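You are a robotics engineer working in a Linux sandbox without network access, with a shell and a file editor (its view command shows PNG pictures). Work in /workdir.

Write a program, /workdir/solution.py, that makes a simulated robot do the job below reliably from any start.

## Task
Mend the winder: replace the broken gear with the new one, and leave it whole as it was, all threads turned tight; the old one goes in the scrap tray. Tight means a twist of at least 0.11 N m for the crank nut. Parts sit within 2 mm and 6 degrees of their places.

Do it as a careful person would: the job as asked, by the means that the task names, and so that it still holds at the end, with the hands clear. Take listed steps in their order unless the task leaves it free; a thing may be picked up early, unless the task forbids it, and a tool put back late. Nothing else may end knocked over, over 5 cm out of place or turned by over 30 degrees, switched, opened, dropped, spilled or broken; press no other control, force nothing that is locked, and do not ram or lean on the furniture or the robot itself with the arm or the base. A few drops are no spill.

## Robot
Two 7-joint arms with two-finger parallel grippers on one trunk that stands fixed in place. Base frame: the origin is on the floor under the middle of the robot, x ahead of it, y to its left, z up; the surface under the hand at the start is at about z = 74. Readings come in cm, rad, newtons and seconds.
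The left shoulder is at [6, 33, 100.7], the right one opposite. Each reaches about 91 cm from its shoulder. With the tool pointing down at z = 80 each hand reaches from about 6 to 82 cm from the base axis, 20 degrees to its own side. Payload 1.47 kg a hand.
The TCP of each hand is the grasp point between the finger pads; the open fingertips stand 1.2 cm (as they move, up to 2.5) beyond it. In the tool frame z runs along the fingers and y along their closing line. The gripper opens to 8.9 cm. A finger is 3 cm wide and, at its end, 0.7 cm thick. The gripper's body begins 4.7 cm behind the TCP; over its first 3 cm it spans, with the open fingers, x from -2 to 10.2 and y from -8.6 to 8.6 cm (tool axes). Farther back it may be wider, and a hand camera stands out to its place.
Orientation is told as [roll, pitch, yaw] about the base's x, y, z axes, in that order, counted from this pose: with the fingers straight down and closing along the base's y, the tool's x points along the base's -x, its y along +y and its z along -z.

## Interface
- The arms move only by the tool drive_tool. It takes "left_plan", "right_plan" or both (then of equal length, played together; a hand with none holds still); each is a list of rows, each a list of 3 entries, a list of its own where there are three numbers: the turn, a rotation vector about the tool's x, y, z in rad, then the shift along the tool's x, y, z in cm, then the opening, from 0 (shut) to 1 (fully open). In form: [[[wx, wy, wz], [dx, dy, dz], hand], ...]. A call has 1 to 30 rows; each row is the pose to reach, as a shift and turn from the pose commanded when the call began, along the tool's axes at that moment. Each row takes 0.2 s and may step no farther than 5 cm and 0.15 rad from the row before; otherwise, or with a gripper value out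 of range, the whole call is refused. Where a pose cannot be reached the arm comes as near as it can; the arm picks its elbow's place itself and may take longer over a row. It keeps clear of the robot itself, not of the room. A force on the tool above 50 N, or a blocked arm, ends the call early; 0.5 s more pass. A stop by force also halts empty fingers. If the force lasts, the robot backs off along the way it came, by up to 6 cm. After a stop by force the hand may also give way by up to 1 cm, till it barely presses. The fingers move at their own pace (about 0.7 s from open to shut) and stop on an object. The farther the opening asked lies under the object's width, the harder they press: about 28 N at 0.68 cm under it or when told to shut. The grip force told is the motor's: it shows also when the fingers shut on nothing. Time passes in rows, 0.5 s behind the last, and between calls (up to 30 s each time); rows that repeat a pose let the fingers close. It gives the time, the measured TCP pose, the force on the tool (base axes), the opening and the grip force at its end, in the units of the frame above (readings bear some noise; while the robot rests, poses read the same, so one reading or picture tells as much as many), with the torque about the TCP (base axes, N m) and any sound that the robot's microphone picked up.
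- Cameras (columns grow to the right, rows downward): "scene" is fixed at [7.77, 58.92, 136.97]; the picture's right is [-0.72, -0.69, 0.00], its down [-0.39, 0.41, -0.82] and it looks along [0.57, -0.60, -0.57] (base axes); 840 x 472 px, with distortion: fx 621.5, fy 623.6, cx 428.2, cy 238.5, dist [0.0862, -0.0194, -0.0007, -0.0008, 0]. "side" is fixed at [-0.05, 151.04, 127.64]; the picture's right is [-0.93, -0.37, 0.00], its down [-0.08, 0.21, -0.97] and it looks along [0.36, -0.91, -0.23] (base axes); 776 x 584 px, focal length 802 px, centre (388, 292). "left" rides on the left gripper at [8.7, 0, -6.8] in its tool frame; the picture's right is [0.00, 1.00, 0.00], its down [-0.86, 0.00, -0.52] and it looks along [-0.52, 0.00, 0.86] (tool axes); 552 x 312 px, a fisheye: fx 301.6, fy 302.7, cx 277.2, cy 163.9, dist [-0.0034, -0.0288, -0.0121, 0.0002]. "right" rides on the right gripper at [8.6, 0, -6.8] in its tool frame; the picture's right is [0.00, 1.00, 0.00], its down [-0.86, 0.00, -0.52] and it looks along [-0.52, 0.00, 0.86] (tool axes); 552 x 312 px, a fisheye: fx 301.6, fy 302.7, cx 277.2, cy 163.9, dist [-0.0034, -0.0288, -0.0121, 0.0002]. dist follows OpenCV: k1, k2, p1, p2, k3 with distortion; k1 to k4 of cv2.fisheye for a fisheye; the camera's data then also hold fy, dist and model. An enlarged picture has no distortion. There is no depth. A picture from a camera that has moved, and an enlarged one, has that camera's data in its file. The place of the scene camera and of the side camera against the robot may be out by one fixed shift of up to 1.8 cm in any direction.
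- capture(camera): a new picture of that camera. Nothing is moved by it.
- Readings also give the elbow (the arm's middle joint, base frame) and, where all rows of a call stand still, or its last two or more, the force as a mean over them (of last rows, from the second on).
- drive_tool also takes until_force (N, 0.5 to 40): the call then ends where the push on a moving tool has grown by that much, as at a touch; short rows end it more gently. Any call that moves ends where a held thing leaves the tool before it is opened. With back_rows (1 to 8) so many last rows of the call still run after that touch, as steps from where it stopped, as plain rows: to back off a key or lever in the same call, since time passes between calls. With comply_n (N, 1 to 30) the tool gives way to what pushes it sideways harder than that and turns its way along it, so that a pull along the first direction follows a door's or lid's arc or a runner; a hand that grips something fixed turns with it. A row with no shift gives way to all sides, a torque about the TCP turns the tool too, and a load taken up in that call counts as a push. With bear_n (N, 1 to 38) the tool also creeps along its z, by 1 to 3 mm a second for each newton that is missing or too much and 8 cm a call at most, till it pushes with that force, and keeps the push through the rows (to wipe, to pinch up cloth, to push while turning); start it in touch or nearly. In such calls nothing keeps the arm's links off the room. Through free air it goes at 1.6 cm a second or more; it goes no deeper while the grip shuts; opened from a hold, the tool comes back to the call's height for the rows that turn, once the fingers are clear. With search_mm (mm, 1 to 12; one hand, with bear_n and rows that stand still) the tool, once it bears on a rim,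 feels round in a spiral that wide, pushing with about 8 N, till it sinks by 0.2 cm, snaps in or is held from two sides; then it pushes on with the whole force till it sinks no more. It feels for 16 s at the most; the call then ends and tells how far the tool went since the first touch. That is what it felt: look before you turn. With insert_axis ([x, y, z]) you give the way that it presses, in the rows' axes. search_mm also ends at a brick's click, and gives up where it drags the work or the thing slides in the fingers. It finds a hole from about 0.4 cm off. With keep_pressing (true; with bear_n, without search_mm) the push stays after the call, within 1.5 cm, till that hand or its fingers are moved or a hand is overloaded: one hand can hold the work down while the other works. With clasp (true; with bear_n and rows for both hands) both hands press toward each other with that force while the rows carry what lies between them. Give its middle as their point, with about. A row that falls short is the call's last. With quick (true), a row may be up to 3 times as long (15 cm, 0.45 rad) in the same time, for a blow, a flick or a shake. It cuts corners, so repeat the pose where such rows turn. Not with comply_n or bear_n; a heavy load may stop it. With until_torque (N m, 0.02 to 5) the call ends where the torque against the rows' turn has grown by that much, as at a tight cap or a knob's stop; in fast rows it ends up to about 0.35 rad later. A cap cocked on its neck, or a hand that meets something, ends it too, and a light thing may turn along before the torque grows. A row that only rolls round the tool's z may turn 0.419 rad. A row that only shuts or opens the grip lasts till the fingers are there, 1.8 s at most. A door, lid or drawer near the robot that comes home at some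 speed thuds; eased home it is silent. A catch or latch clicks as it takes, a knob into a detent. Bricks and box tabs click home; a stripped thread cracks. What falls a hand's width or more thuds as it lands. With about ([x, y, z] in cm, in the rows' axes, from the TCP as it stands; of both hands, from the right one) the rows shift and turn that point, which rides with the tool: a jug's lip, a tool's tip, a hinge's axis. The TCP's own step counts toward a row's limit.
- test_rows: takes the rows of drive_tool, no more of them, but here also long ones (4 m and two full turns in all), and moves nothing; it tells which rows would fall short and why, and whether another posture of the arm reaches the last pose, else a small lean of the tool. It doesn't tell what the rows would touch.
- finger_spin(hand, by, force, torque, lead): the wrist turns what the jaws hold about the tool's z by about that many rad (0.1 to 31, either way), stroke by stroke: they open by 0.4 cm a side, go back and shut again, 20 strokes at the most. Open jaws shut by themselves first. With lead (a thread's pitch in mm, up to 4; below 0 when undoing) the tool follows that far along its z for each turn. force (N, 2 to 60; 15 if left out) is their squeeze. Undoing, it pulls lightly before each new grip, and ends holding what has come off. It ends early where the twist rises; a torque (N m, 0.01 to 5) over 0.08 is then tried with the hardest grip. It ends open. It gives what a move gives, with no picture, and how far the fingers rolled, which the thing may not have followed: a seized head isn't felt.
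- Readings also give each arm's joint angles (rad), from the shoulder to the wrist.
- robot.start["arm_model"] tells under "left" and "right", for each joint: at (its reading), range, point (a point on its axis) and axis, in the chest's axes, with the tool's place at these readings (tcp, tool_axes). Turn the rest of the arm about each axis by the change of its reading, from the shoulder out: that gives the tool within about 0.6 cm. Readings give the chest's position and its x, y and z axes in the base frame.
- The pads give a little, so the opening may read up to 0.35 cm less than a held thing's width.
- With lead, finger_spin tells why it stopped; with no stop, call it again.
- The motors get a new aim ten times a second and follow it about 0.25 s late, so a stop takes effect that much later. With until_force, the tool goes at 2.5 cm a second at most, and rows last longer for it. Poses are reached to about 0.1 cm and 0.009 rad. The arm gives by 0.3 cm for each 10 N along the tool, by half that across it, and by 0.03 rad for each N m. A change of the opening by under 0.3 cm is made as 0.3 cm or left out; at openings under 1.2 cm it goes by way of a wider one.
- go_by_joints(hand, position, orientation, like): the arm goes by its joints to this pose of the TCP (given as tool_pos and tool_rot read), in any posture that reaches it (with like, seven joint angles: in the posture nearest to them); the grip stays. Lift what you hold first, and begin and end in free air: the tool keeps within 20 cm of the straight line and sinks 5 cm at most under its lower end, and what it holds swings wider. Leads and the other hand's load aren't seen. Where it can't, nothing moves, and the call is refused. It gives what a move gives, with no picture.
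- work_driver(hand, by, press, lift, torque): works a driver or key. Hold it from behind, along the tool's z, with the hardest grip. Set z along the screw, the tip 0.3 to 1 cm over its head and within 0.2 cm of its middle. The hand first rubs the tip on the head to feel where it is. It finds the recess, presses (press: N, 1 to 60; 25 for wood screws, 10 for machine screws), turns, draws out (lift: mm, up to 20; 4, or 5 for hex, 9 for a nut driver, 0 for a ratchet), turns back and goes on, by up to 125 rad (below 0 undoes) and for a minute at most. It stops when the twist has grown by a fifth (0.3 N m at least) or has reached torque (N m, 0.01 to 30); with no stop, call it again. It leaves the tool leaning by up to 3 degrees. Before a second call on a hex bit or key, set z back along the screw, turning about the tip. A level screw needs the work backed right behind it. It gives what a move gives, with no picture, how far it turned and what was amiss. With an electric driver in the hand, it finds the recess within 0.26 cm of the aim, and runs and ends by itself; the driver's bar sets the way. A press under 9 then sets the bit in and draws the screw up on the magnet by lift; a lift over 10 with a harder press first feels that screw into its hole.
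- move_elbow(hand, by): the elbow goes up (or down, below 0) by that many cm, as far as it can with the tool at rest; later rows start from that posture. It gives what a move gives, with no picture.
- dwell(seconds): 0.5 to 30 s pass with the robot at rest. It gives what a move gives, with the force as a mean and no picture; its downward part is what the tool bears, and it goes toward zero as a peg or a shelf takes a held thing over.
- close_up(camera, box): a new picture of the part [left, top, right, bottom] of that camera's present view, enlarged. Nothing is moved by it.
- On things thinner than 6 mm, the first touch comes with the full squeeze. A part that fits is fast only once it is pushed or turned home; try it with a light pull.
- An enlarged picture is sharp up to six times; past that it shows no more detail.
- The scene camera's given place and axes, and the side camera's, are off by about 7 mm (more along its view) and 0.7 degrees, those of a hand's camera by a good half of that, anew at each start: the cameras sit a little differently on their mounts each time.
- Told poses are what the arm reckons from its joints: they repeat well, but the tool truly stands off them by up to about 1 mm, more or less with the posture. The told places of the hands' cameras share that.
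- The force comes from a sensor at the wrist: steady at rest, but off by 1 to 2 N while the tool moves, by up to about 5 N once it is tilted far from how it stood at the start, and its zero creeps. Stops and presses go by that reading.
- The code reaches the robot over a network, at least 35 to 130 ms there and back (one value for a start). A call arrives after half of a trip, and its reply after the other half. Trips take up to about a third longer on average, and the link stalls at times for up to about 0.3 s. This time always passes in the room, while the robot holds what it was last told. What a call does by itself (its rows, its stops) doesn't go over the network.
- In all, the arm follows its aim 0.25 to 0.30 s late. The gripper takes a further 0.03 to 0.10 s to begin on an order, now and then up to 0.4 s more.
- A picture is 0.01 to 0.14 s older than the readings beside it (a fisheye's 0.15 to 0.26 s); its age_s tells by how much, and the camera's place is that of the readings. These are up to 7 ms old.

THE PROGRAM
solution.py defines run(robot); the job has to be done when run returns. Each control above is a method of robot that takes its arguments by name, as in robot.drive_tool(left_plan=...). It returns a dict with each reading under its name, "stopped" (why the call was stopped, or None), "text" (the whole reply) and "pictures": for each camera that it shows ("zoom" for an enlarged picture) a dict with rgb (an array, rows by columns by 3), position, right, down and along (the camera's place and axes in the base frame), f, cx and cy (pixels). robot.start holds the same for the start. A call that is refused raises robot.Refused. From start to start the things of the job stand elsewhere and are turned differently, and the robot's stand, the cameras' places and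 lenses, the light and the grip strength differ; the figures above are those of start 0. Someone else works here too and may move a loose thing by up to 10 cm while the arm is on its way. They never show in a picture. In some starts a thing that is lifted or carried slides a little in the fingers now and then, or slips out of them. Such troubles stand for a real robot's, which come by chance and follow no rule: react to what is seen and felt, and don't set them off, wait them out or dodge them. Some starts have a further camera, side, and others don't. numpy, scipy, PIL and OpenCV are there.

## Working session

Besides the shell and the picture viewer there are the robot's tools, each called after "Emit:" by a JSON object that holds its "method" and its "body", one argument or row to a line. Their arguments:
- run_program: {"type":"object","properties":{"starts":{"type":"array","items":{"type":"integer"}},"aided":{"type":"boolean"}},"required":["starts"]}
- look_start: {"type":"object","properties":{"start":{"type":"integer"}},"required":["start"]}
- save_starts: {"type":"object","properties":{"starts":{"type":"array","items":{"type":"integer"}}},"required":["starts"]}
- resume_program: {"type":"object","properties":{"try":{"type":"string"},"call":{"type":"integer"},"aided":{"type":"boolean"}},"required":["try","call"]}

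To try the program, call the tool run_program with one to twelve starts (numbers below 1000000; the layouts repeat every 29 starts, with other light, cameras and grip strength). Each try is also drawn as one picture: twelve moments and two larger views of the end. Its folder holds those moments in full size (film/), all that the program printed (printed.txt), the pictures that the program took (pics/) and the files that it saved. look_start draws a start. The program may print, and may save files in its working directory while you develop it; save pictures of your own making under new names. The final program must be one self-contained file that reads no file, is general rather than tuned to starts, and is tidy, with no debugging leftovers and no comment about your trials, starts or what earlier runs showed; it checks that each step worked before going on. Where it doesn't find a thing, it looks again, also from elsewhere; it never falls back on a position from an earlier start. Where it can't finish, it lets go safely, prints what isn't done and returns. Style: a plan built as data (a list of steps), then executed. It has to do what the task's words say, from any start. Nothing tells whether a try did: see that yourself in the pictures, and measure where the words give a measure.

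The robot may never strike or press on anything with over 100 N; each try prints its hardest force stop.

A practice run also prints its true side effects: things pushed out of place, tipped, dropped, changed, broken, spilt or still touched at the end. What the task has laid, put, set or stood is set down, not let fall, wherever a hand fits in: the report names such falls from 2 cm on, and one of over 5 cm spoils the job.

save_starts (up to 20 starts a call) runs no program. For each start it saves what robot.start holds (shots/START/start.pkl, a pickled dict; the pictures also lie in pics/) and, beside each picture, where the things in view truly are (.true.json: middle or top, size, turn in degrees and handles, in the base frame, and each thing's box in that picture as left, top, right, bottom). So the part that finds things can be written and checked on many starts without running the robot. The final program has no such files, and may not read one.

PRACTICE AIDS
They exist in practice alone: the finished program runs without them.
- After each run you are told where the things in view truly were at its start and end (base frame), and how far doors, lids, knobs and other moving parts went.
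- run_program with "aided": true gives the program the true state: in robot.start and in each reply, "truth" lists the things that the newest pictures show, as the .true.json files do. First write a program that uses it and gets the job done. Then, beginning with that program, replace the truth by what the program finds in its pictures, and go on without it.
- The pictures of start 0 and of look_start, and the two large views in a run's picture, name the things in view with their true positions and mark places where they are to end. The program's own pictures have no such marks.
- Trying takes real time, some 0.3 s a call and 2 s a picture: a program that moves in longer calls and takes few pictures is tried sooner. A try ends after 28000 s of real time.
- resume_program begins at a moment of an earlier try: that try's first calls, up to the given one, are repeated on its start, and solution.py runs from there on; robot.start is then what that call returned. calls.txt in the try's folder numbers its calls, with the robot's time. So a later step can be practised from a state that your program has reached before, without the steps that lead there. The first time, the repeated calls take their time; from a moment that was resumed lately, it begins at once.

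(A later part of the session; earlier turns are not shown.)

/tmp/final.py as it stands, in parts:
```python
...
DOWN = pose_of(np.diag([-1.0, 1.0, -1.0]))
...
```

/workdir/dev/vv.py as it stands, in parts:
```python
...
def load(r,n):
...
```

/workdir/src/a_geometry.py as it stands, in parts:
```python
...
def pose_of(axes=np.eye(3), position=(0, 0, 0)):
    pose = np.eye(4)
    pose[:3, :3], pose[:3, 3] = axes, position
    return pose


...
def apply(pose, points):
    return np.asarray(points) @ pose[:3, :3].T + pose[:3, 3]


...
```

```bash
cd /workdir; cat dev/debug.py; cat dev/ed.py dev/l.sh dev/vv.py dev/resume.py dev/c1.py dev/x1.py; ls runs | tail -30
```

```text
# ================= debugging wrapper (not part of the final program)
import time as _time, pickle as _pickle, traceback as _tb, os as _os, sys as _sys
np.set_printoptions(precision=2, suppress=True, linewidth=200)
_D = dict(log=None, n=0, calls=0, truth={}, t=0, depth=0, t0=_time.time(), mender=None)
_NAMES = {"winder": "winder base", "nut": "crank nut", "cone": "winding cone", "crank": "winder crank", "guard": "gear guard", "pinion": "spindle pinion", "idler": "idler gear"}
def _log(*a):
    if _D["log"] is None: _D["log"] = open("log.txt", "w")
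    print(f"[{_D['calls']:3d} {_D['t']:5.0f}]" + " " * _D["depth"], *a, file=_D["log"], flush=True)
def _desc(T): return f"[{T[0,3]:.2f} {T[1,3]:.2f} {T[2,3]:.2f}] y{math.degrees(yaw_of(T)):.1f} t{math.degrees(tilt_of(T)):.1f}"
def _versus(part, pose):
    t = _D["truth"].get(_NAMES.get(part.name, part.name))
    if not t: return ""
    c = Body(part.shape).corners(); mid = (c.min(0) + c.max(0)) / 2
    mid = {"winder": (-4.9, 0, 5.3), "new gear": (0, 0, 1.64), "broken gear": (0, 0, 1.64), "scrap tray": (0, 0, 1.0)}.get(part.name, mid)
    dy = math.degrees(wrapped(yaw_of(pose) - math.radians(t["yaw"]), part.period or TURN / 4))
    return f" | err {apply(pose, mid) - t['centre']} dyaw {dy:.1f} tilt {t['tilt']}"
class _Robot:
    def __init__(s, r): s.r, s.start, s.Refused = r, r.start, r.Refused; s.take(r.start)
    def take(s, r):
        _D["t"] = r.get("t", _D["t"])
        for t in r.get("truth") or []:
            if "centre" in t: _D["truth"][t["name"]] = t
    def __getattr__(s, name):
        def call(**k):
            _D["calls"] += 1
            try: r = getattr(s.r, name)(**k)
            except s.Refused as e: _log("REFUSED", name, e); raise
            s.take(r); _D["last"] = r
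            if name not in ("capture", "close_up"):
                h = k.get("hand") or ("right" if "right_plan" in k else "left"); plan = k.get(h + "_plan")
                opts = {a: b for a, b in k.items() if not a.endswith("_plan") and a != "hand"}
                extra = [l for l in r["text"].split("\n") if not l.startswith(("left", "right", "chest", "t:", "stopped"))]
                _log(f". {h[0]} {name[:5]} {len(plan) if plan else ''} {opts or ''} ->", r[h + "_tool_pos"], r[h + "_tool_rot"], "F", r[h + "_ft_force"], "T", r[h + "_torque"], "o", r[h + "_opening"], "J7", r[h + "_joint angles"][6], (r["stopped"] or "")[:70], " ".join(extra)[:300])
            return r
        return call
def _trace(cls, name):
    f = getattr(cls, name)
    def g(self, *a, **k):
        _D["mender"] = self
        if name == "carry_out":
            _pickle.dump(dict(step=[i for i, s in enumerate(PLAN) if s[1] is a[0] and s[2] == a[1]][0], board=self.bench.board.pose.tolist(),
                parts={n: (q.pose.tolist(), q.found, q.sure, q in self.bench.base.riders) for n, q in self.bench.parts.items()},
                hands=[(h.aim.tolist(), h.width, h.mount.tolist(), h in self.calibrated, h is self.active) for h in self.hands]), open(f"state_{_D['calls']}.pkl", "wb"))
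        _log(name, *[getattr(x, "name", "") for x in a]); _D["depth"] += 1
        try: return f(self, *a, **k)
        except Trouble as e:
            if not getattr(e, "logged", 0): _log("TROUBLE", e); e.logged = 1
            raise
        finally:
            _D["depth"] -= 1
            if name in ("locate", "review", "see_held", "release"):
                p = a[0].held if name == "see_held" else a[-1]
                if p: _log(f"= {p.name} {_desc(p.pose)} seat {np.array(self.bench.off_seat(p))}{_versus(p, p.pose)}")
            if name == "calibrate": _log("= mount", a[0].mount[:3, 3], np.degrees(rotation_vector(a[0].mount[:3, :3])))
    g.__name__ = name; setattr(cls, name, g)
for _c, _ns in ((Lookout, "calibrate inspect locate survey withdraw"), (Mender, "approach close_on lift see_held release lay park line_up insert review recover carry_out")):
    for _n in _ns.split():
        if hasattr(_c, _n): _trace(_c, _n)
def _overlay(v, bodies, others):
    im = v.rgb[..., ::-1].copy()
    for b in bodies:
        P, t = b.edges(v.eye); sh = v.shows(P, others); P, t = P[sh], t[sh]
        if len(P) < 3: continue
        off, g, cl, sc = v.match(P, t, 0.05)
        for q, o, c, s in zip(v.project(P), off, cl, sc):
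            cv2.circle(im, (int(q[0] * 8), int(q[1] * 8)), 6, (0, 255, 0) if c > .5 and abs(o) < max(.04, 1.2 / s) else (255, 0, 255), -1, cv2.LINE_AA, 3)
    return im
_best_fit = Lookout.best_fit
def _bf(self, part, views, *a, **k):
    t0 = _time.process_time(); b = _best_fit(self, part, views, *a, **k); v = views[-1]
    _log(f"fit {part.name} v{[getattr(x, 'n', 0) for x in views]} {a} score {b.score:.2f} n{b.seen:.0f} {'flat' if b.sigma[2] < .05 else 'free'} {_desc(b.pose)}{_versus(part, b.pose)} {_time.process_time() - t0:.1f}s")
    cv2.imwrite(f"o{getattr(v, 'n', 0):03d}_{part.name.replace(' ', '')}.jpg", _overlay(v, [b], self.bench.others(part)))
    return b
Lookout.best_fit = _bf
_fit = fit
def fit(bodies, views, others=(), *a, **k):
    r = _fit(bodies, views, others, *a, **k); who = _sys._getframe(1).f_code.co_name
    if who not in ("fitted", "study_wheels"):
        b = bodies[0]; _log(f"fit in {who} v{[getattr(x, 'n', 0) for x in views]} score {b.score:.2f} n{b.seen:.0f} {_desc(b.pose)} fingers {r:.2f}")
        cv2.imwrite(f"o{getattr(views[-1], 'n', 0):03d}_{who}.jpg", _overlay(views[-1], [b], others))
    return r
_picture = Hand.picture
def _pic(self, *a, **k):
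    v = _picture(self, *a, **k); _D["n"] += 1; v.n = _D["n"]
    p = list(_D["last"]["pictures"].values())[0]; m = _D["mender"]
    _pickle.dump(dict(pic={**p, "rgb": cv2.imencode(".png", np.asarray(p["rgb"]))[1]}, told=v.told, mount=self.mount.copy(), tool=self.pose, opening=self.opening, hand=self.name,
                      truth=dict(_D["truth"]), parts={n: (q.pose, q.found, q in m.bench.base.riders) for n, q in m.bench.parts.items()}, board=m.bench.board.pose), open(f"v{v.n:03d}.pkl", "wb"))
    return v
Hand.picture = _pic
_run = run
_STATE = None
def _resumed(robot):
    now = robot.start; st = _STATE["start"]; robot.start = st
    for p in st["pictures"].values(): p["rgb"] = np.zeros((312, 552, 3), np.uint8)
    init = Mender.__init__
    def new_init(self, r):
        init(self, r); b = self.bench; b.board.pose = np.array(_STATE["board"]); b.base.riders = []
        for n, (pose, found, sure, on) in _STATE["parts"].items():
            q = b.parts[n]; q.pose, q.found, q.sure = np.array(pose), found, sure
            if on: b.base.riders.append(q)
        for h, (aim, width, mount, cal, act) in zip(self.hands, _STATE["hands"]):
            h.aim, h.width, h.mount[:] = np.array(aim), width, np.array(mount)
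            if "left_tool_pos" in now: h.readings = now
            else: h.readings = robot.dwell(seconds=0.5)
            if cal: self.calibrated.append(h)
            if act: self.active = h
    Mender.__init__ = new_init; Mender.survey = lambda self: None
    _D["calls"] = _STATE["call"]; _D["n"] = 100
    _STATE["plan"] = list(PLAN); co = Mender.carry_out
    def skip(self, action, name):
        i = [i for i, s in enumerate(PLAN) if s[1] is action and s[2] == name][0]
        if _STATE["step"] <= i <= _STATE["last"]: co(self, action, name)
    Mender.carry_out = skip
    robot.dwell = robot.r.dwell
def run(robot):
    try:
        robot = _Robot(robot)
        if _STATE: _resumed(robot)
        _run(robot)
    except Exception: _log("\n".join(l for l in _tb.format_exc().split("\n") if "^^" not in l and "~~" not in l and " in g" not in l and "try: return" not in l)); print(_tb.format_exc()[-200:])
    print(f"calls {_D['calls']} pictures {_D['n']} t {_D['t']:.0f} real {_time.time() - _D['t0']:.0f}")
def ed(f,*pairs):
    p='/workdir/'+f; s=open(p).read()
    for a,b in zip(pairs[::2],pairs[1::2]):
        assert s.count(a)==1,(s.count(a),a)
        s=s.replace(a,b)
    open(p,'w').write(s)
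#!/bin/bash
# l.sh RUN START : print the log
cat $(ls -d /workdir/runs/$(printf %03d $1)_start$2 /workdir/runs/$(printf %03d $1)_start$2_* 2>/dev/null| head -1)/log.txt
import pickle,os,sys,glob,json,time
exec(compile(''.join(open(f).read() for f in sorted(glob.glob('/workdir/src/[a-z]_*.py'))),'src','exec'))
np.set_printoptions(precision=2,suppress=True,linewidth=180)
_v=open('/workdir/dev/vis.py').read(); exec(_v[_v.index('def overlay'):_v.index('def winder')])
def rundir(r):
    a=str(r).split('.'); return glob.glob(f'/workdir/runs/{int(a[0]):03d}_'+(f'start{a[1]}' if len(a)>1 else '*'))[0]
def load(r,n):
    d=pickle.load(open(f'{rundir(r)}/v{n:03d}.pkl','rb')); p=dict(d['pic']); p['rgb']=cv2.imdecode(p['rgb'],1)
    v=View(p,d['told'],d['mount'],Body(finger_shape(d['opening']),d['tool'])); v.d=d; v.name=f'{r}/{n}'; v.truth=d['truth']
    b=Bench(); b.board.pose=d['board']; b.base.riders=[]
    for k,(pose,found,on) in d['parts'].items():
        q=b.parts[k]; q.pose=pose; q.found=found
        if on: b.base.riders.append(q)
    v.bench=b
    return v
def raw(v):
    im=v.rgb[...,::-1].copy(); cv2.putText(im,v.name,(4,16),0,.6,(0,255,255),1); return im
if __name__=='__main__' and sys.argv[0].endswith('vv.py'):
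    r=sys.argv[1]; ims=[]
    for a in sys.argv[4:]:
        if a[0]=='o':
            for f in sorted(glob.glob(f'{rundir(r)}/o{int(a[1:]):03d}_*.jpg')):
                im=cv2.imread(f); cv2.putText(im,os.path.basename(f),(4,16),0,.6,(0,255,255),1); ims.append(im)
        else: ims.append(raw(load(r,int(a))))
    sheet(ims,int(sys.argv[2]),int(sys.argv[3]))
# resume.py RUN CALL [LAST_STEP] [extra.py] : build solution.py to go on from that saved state
import sys,pickle,glob,os,numpy as np
a=sys.argv[1].split('.'); d=glob.glob(f'/workdir/runs/{int(a[0]):03d}_start{a[1]}')[0]; n=int(d.split('start')[-1].split('_')[0])
st=pickle.load(open(f'{d}/state_{sys.argv[2]}.pkl','rb')); s=pickle.load(open(f'/workdir/shots/{n}/start.pkl','rb'))
def plain(x):
    if isinstance(x,dict): return {k:plain(v) for k,v in x.items() if k not in('rgb','text','truth','scene','side')}
    if isinstance(x,(list,tuple,np.ndarray)): return [plain(v) for v in x]
    return x.item() if isinstance(x,np.generic) else x
st=plain(st); st.update(start=plain(s),call=int(sys.argv[2]),last=int(sys.argv[3]) if len(sys.argv)>3 else 99)
open('/tmp/state.py','w').write(f'_STATE = {st!r}\n'+(open(sys.argv[4]).read() if len(sys.argv)>4 else ''))
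os.system('/workdir/dev/build.sh /tmp/state.py')
exec(open('/workdir/dev/vv.py').read().split("if __name__")[0])
import re
class L(Lookout):
    def __init__(s,b): s.bench=b
for st in sys.argv[1:]:
    r=f'21.{st}'; V=[load(r,n+1) for n in range(len(glob.glob(rundir(r)+'/v*.pkl')))]
    touch=[float(x) for x in re.findall(r'TOUCH \w+ ([\d.]+)',open(rundir(r)+'/log.txt').read())]
    for hi,(h,nm) in enumerate((('left','winder'),('right','new gear'))):
        W=[v for v in V if v.d['hand']==h]; b=W[0].bench; part=b.parts[nm]; lk=L(b); t=W[0].truth['crank nut' if hi==0 else 'new gear']
        if len(W)<4 or np.linalg.norm(part.pose[:2,3]-t['centre'][:2])>3: continue
        mount=np.eye(4)
        for v in W: v.mount=mount
        F,W=W[0],W[1:]
        fits=[lk.best_fit(part,[v],True) for v in W]
        out=f'{st:>2} {h[0]} '+' '.join(f'{f.score:.2f}' for f in fits)
        def solve(idx):
            A=np.vstack([np.hstack([np.eye(3),-W[i].told[:3,:3]]) for i in idx]+[np.hstack([np.zeros((3,3)),np.eye(3)*.1])]); y=np.concatenate([fits[i].pose[:3,3] for i in idx]+[np.zeros(3)])
            return np.linalg.lstsq(A,y,rcond=None)[0]
        sig=LOOSE if hi else (.5,.5,.5,.001,.001,.2)
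        for name,idx,fing in (('lean',range(len(W)),0),('fing',range(3),1),('all',range(len(W)),1)):
            x=solve(idx); mount[:]=placed(*x[3:]); P=fits[0].pose.copy() if hi else levelled(fits[0].pose); P[:3,3]=x[:3]
            if fing:
                best=[]; m0=mount.copy(); up=W[0].told[2,:3]
                for dz in np.arange(-1,1.01,.1):
                    mount[:]=placed(*(m0[:3,3]+dz*up)); p,tg=F.fingers.shape.edges(UP)
                    off,g,cl,sc=F.match(apply(F.fingers.pose,p),tg@F.fingers.pose[:3,:3].T,.12); best.append(((cl*np.exp(-(off/.08)**2)).mean(),dz))
                dz=max(best)[1]; mount[:]=placed(*(m0[:3,3]+dz*up)); P=raised(P,dz)
            body=part.attempt(P,sig)
            views=[W[i] for i in idx]+([F] if fing else [])
            sh=W[0].fingers.shape; keep=sh.lines
            if not fing:
                for v in views: v.fingers=Body(Shape(1),v.fingers.pose); v.fingers.shape.solids=sh.solids; v.fingers.shape.lines=[(np.zeros((1,3)),np.zeros((1,3)))]
            fs=fit([body],views,b.others(part),(.35,.25,.18,.12,.07,.05,.05),mount)
            if not fing:
                for v in views: v.fingers=Body(sh,v.fingers.pose)
            e=body.pose[:3,3]-[*t['centre'][:2],74.8 if hi==0 else t['centre'][2]-1.64]
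            out+=f' | {name} s{body.score:.2f}/{fs:.2f} e{e} m{W[0].told[:3,:3].T@W[0].told[:3,:3]@mount[:3,3]}'
        print(out,'touch',round(touch[hi]-74.8,2) if hi<len(touch) else '',flush=True)
def _survey(self):
    _D["mender"] = self
    bench, board = self.bench, self.bench.board
    views = [hand.first_view for hand in self.hands]
    pose = search(board, views, 28, TURN / 2, 1)[0][1]
    found = board.trial(pose @ placed(yaw=TURN / 2 * (pose[0, 1] < 0)), board.sigma)
    fit([found], views, reaches=(1.5, 1.0, 0.6)); board.move_to(found.pose)
    for part in (bench.base, bench.tray):
        part.move_to(raised(board.pose, 0.8))
        part.move_to(next(self.sightings(part, views, board.middle(), 33), part.pose)); part.found = True
        _log("guess", part.name, _versus(part, part.pose))
    gear, taken = bench.parts["new gear"], bench.terrain()
    gear.move_to(search(Body(blurred_gear_shape(), raised(board.pose, 0.8)), views, 40, 0, 1, lambda grid: (
        bench.before_leaflet(grid) & (taken.height(grid, 2.0) < board.pose[2, 3] + 1)))[0][1]); gear.found = True
    _log("guess gear", _versus(gear, gear.pose))
    for hand, part in zip(self.hands, (bench.base, gear)):
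      try:
        fingers = lambda: hand.picture(apply(hand.pose, [(x, y, z) for x in (-2, 2) for y in (-4, 4) for z in (-1, 3)]))
        hand.open_to(5.0)
        self.withdraw(hand); fingers()
        seen = []
        for _ in range(3): seen.append(self.look_at(part, seen, [hand]))
        yaw = yaw_and_lean(hand.aim)[0]
        for lean in (0.35, -0.35):
            tool = placed(yaw=yaw) @ DOWN @ pose_of(rotation([0, lean, 0])); camera = tool @ hand.camera
            tool[:3, 3] = part.middle() - camera[:3, 2] * 26 - camera[:3, 3]
            tool = bench.terrain().above(tool, hand.hull(), 3)
            if hand.reaches(tool): self.travel(hand, tool); hand.picture(part.corners())
        hand.open_to(2.0); nut = bench.parts["nut"]; bench.parts["cone"].name = "c"
        spot = next(s @ DOWN for sp in bench.spots(Part("n", crank_shape(), 0)) for s in [sp @ placed(yaw=y) for y in np.arange(0, 6, .5)] if bench.on_board(s[:3, 3], 3) and self.admits(hand, raised(s @ DOWN, 2.6), nut, bench.terrain()))
        self.travel(hand, raised(spot, 4.5)); hand.glide(raised(spot, 1.3), 0.12, until_force=2.5)
        _log("TOUCH", hand.name, hand.pose[2, 3] - tip_length(hand.opening), hand.force)
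        hand.glide(raised(hand.aim, 3))
      except (Trouble, StopIteration) as e: _log("trouble", e)
    raise Trouble("end")
Mender.survey = _survey
003_start0
004_start0
005_start0
006_start0
007_start0
008_start0
009_start0
010_start0
011_start0
012_start0
013_start0
014_start0
015_start0
016_start0
017_start0
018_start0
019_start0
020_start1
020_start2
020_start3
021_start0
021_start1
021_start10
021_start13
021_start17
021_start20
021_start26
021_start27
021_start3
021_start4
```

View /workdir/start0/pics/000_scene.png

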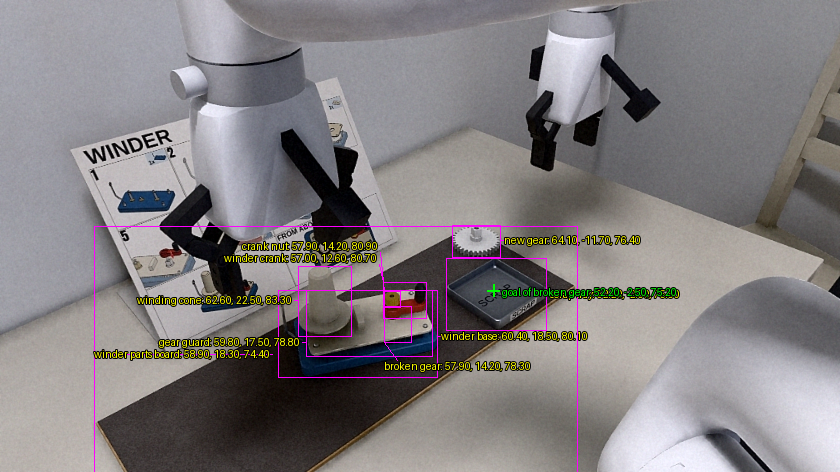

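```bash
cd /workdir; grep -l test_rows runs/*/calls.txt | head; grep -h -i -A3 "test_rows\|would" runs/*/printed.txt | cut -c1-400 | head -20; python - <<'E'
import pickle,numpy as np
np.set_printoptions(precision=2,suppress=True,linewidth=160)
s=pickle.load(open('shots/0/start.pkl','rb'))
for k,v in s['arm_model']['left'].items(): print(k,np.array(v).tolist())
print(s.keys())
E
grep -h "out of reach" runs/02[01]*/log.txt | cut -c1-420 | head
```

```text
runs/003_start0/calls.txt
at [-1.10776, -0.43127, 0.80774, 2.02685, 0.31154, 1.42855, 2.74872]
range [[-3.05433, 3.05433], [-2.02458, 2.05949], [-3.05433, 3.05433], [-0.05236, 3.15905], [-3.05433, 3.05433], [-1.65806, 3.10669], [-3.05433, 3.05433]]
point [[6.0, 33.0, 0.0], [6.0, 33.0, 0.0], [0.53, 22.04, 26.62], [5.4, 23.3, 28.13], [38.58, 34.5, 30.62], [38.58, 34.5, 30.62], [45.62, 37.4, 20.93]]
axis [[0.0, 0.0, -1.0], [-0.8947, 0.4467, 0.0], [0.1867, 0.374, -0.9085], [-0.3252, 0.8961, 0.3021], [-0.9145, -0.3793, 0.1407], [-0.3833, 0.9236, -0.0015], [-0.0016, 0.001, 1.0]]
slides [False, False, False, False, False, False, False]
tcp [45.64, 37.39, 5.95]
tool_axes [[-1.0, -0.0005, -0.0016], [-0.0005, 1.0, -0.001], [0.0016, -0.001, -1.0]]
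dict_keys(['stopped', 'text', 't', 'left_tool_pos', 'left_tool_rot', 'left_ft_force', 'left_torque', 'left_opening', 'left_grasp_force', 'left_joint angles', 'left_elbow', 'right_tool_pos', 'right_tool_rot', 'right_ft_force', 'right_torque', 'right_opening', 'right_grasp_force', 'right_joint angles', 'right_elbow', 'chest position', 'chest axes', 'pictures', 'arm_model'])
[ 16    33]   TROUBLE the left arm did not get there: out of reach
[ 24    56] trouble the right arm did not get there: out of reach
```

```bash
cd /workdir; cat runs/003_start0/printed.txt | cut -c1-500 | head -30; grep -B2 "out of reach" runs/02[01]*/log.txt | cut -c1-420 | head
```

```text
['Refused', 'start']
leaf zoom {'position': array([-5.0000e-02,  1.5104e+02,  1.2764e+02]), 'right': array([-0.9302, -0.3671,  0.    ]), 'down': array([-0.0834,  0.2113, -0.9738]), 'along': array([ 0.3575, -0.9058, -0.2272]), 'f': 2342.6, 'cx': 864.0, 'cy': 210.2, 'age_s': 0.038, 'rgb': (584, 776, 3)}
dict_keys(['stopped', 'text', '2.92 times; it has an f, cx and cy of its own', 'truth', 'pictures'])
2.92 times; it has an f, cx and cy of its own
wside zoom {'position': array([-5.0000e-02,  1.5104e+02,  1.2764e+02]), 'right': array([-0.9302, -0.3671,  0.    ]), 'down': array([-0.0834,  0.2113, -0.9738]), 'along': array([ 0.3575, -0.9058, -0.2272]), 'f': 4259.3, 'cx': 589.7, 'cy': -42.5, 'age_s': 0.038, 'rgb': (584, 776, 3)}
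wscene zoom {'position': array([  7.77,  58.92, 136.97]), 'right': array([-0.7216, -0.6923,  0.    ]), 'down': array([-0.3914,  0.408 , -0.8248]), 'along': array([ 0.571 , -0.5952, -0.5654]), 'f': 2124.0, 'cx': 651.5, 'cy': -39.2, 'age_s': 0.034, 'rgb': (475, 840, 3)}
tray zoom {'position': array([  7.77,  58.92, 136.97]), 'right': array([-0.7216, -0.6923,  0.    ]), 'down': array([-0.3914,  0.408 , -0.8248]), 'along': array([ 0.571 , -0.5952, -0.5654]), 'f': 2280.6, 'cx': 175.5, 'cy': 104.0, 'age_s': 0.047, 'rgb': (475, 840, 3)}
wr zoom {'position': array([ 37.25,  -6.51, 108.28]), 'right': array([-2.3e-03,  1.0e+00, -4.0e-04]), 'down': array([0.8552, 0.0021, 0.5182]), 'along': array([ 0.5182,  0.0009, -0.8552]), 'f': 626.2, 'cx': -177.3, 'cy': 164.2, 'age_s': 0.184, 'rgb': (552, 552, 3)}
gr zoom {'position': array([ 37.25,  -6.51, 108.28]), 'right': array([-2.2e-03,  1.0e+00, -3.0e-04]), 'down': array([0.8552, 0.0021, 0.5182]), 'along': array([ 0.5182,  0.0009, -0.8552]), 'f': 1762.5, 'cx': 474.6, 'cy': -5.7, 'age_s': 0.154, 'rgb': (552, 552, 3)}
every row is in reach
t: 3.2
left_tool_pos: [45.62, 22.44, 106.65]
left_tool_rot: [-0.004, 0.798, 0.0]
left_ft_force: [0.5, -0.5, -0.2]
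left_torque: [0.07, 0.12, -0.03]
left_opening: 8.88
left_grasp_force: 0.1
left_joint angles: [-2.281, -0.82, 1.852, 1.115, 0.571, 2.466, 2.838]
left_elbow: [24.39, 19.3, 119.6]
right_tool_pos: [45.84, -6.4, 101.56]
right_tool_rot: [0.0, -0.002, 0.002]
right_ft_force: [0.0, 0.2, 0.0]
right_torque: [-0.02, 0.0, -0.01]
right_opening: 8.88
right_grasp_force: 0.0
right_joint angles: [0.503, 0.003, 0.086, 1.895, -0.002, 1.241, -2.553]
right_elbow: [10.5, -30.01, 130.01]
left joints allow a turn about the tool's z of: [6.283, -0.524]
chest position: [0.01, -0.01, 100.67]
chest axes: [[1.0, -0.0001, 0.0], [0.0001, 1.0, 0.0], [0.0, 0.0, 1.0]]
runs/020_start1/log.txt-[ 15    30]  locate new gear
runs/020_start1/log.txt-[ 16    33]   . l drive 9  -> [67.78, -4.35, 92.87] [0.253, -0.026, -2.101] F [-0.1, -0.1, -0.2] T [0.0, -0.03, 0.02] o 4.99 J7 2.051  
runs/020_start1/log.txt:[ 16    33]   TROUBLE the left arm did not get there: out of reach
--
runs/021_start10/log.txt-[ 22    53] . r drive 19  -> [51.06, 29.93, 84.26] [0.365, -0.419, 0.18] F [0.7, 0.2, 0.3] T [-0.06, 0.11, 0.05] o 5.0 J7 -2.004  
runs/021_start10/log.txt-[ 24    56] . r drive 29  -> [51.44, 30.09, 84.52] [0.223, -0.143, -0.511] F [0.1, 0.0, 0.4] T [0.0, 0.03, -0.01] o 5.0 J7 -1.559  
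runs/021_start10/log.txt:[ 24    56] trouble the right arm did not get there: out of reach
```

```bash
cd /workdir; python - <<'E'
exec(open('/workdir/dev/vv.py').read().split("if __name__")[0])
for st in (0,1,10):
    s=pickle.load(open(f'shots/{st}/start.pkl','rb'))
    for h in ('left','right'):
        a=s['arm_model'][h]; P=np.array(a['point']); z=np.array(a['tool_axes'])[:,2]
        print(st,h,s['chest position'],P[0],np.linalg.norm(P[3]-P[0]),np.linalg.norm(P[5]-P[3]),(np.array(a['tcp'])-P[5])@z, s[h+'_opening'], s[h+'_tool_pos'],a['tcp'])
for st,h,p,r in((1,'left',[67.78, -4.35, 92.87],[0.253, -0.026, -2.101]),(10,'right',[51.44, 30.09, 84.52],[0.223, -0.143, -0.511]),(10,'right',[51.06, 29.93, 84.26],[0.365, -0.419, 0.18])):
    s=pickle.load(open(f'shots/{st}/start.pkl','rb')); sh=np.array(s['chest position'])+s['arm_model'][h]['point'][0]
    T=pose_of(Rotation.from_euler('xyz',r).as_matrix(),p)@DOWN
    for L in (26.9,24.7):
        f=apply(T,(0,0,-L))-sh; al=f@T[:3,2]; print(st,L,math.hypot(al,math.sqrt(f@f-al*al)-7.6))
E
```

```text
0 left [0.01, -0.01, 100.67] [ 6. 33.  0.] 29.761500298204055 35.107727069692224 24.655814000000003 8.88 [45.63, 37.4, 106.65] [45.64, 37.39, 5.95]
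0 right [0.01, -0.01, 100.67] [  6. -33.   0.] 29.767771162786104 35.117041447137886 24.671745 8.88 [45.85, -6.4, 101.56] [45.86, -6.42, 0.87]
1 left [-0.01, -0.0, 100.71] [ 6. 33.  0.] 29.76236717736007 35.11379928176386 24.677350999999998 8.88 [38.55, 25.52, 105.63] [38.56, 25.5, 4.93]
1 right [-0.01, -0.0, 100.71] [  6. -33.   0.] 29.76982700655145 35.11980922499438 24.673886 8.88 [45.45, -8.68, 104.91] [45.46, -8.7, 4.23]
10 left [-0.01, 0.01, 100.72] [ 6. 33.  0.] 29.76737139889916 35.1208086467268 24.699492 8.89 [44.29, 34.75, 103.91] [44.31, 34.76, 3.21]
10 right [-0.01, 0.01, 100.72] [  6. -33.   0.] 29.767087529686208 35.11597357328998 24.676064 8.89 [51.14, -3.39, 104.46] [51.13, -3.37, 3.75]
1 26.9 60.34498809503404
1 24.7 60.340737256711996
10 26.9 64.5838168689226
10 24.7 64.8606459348883
10 26.9 56.94388383671753
10 24.7 58.038116935736475
```

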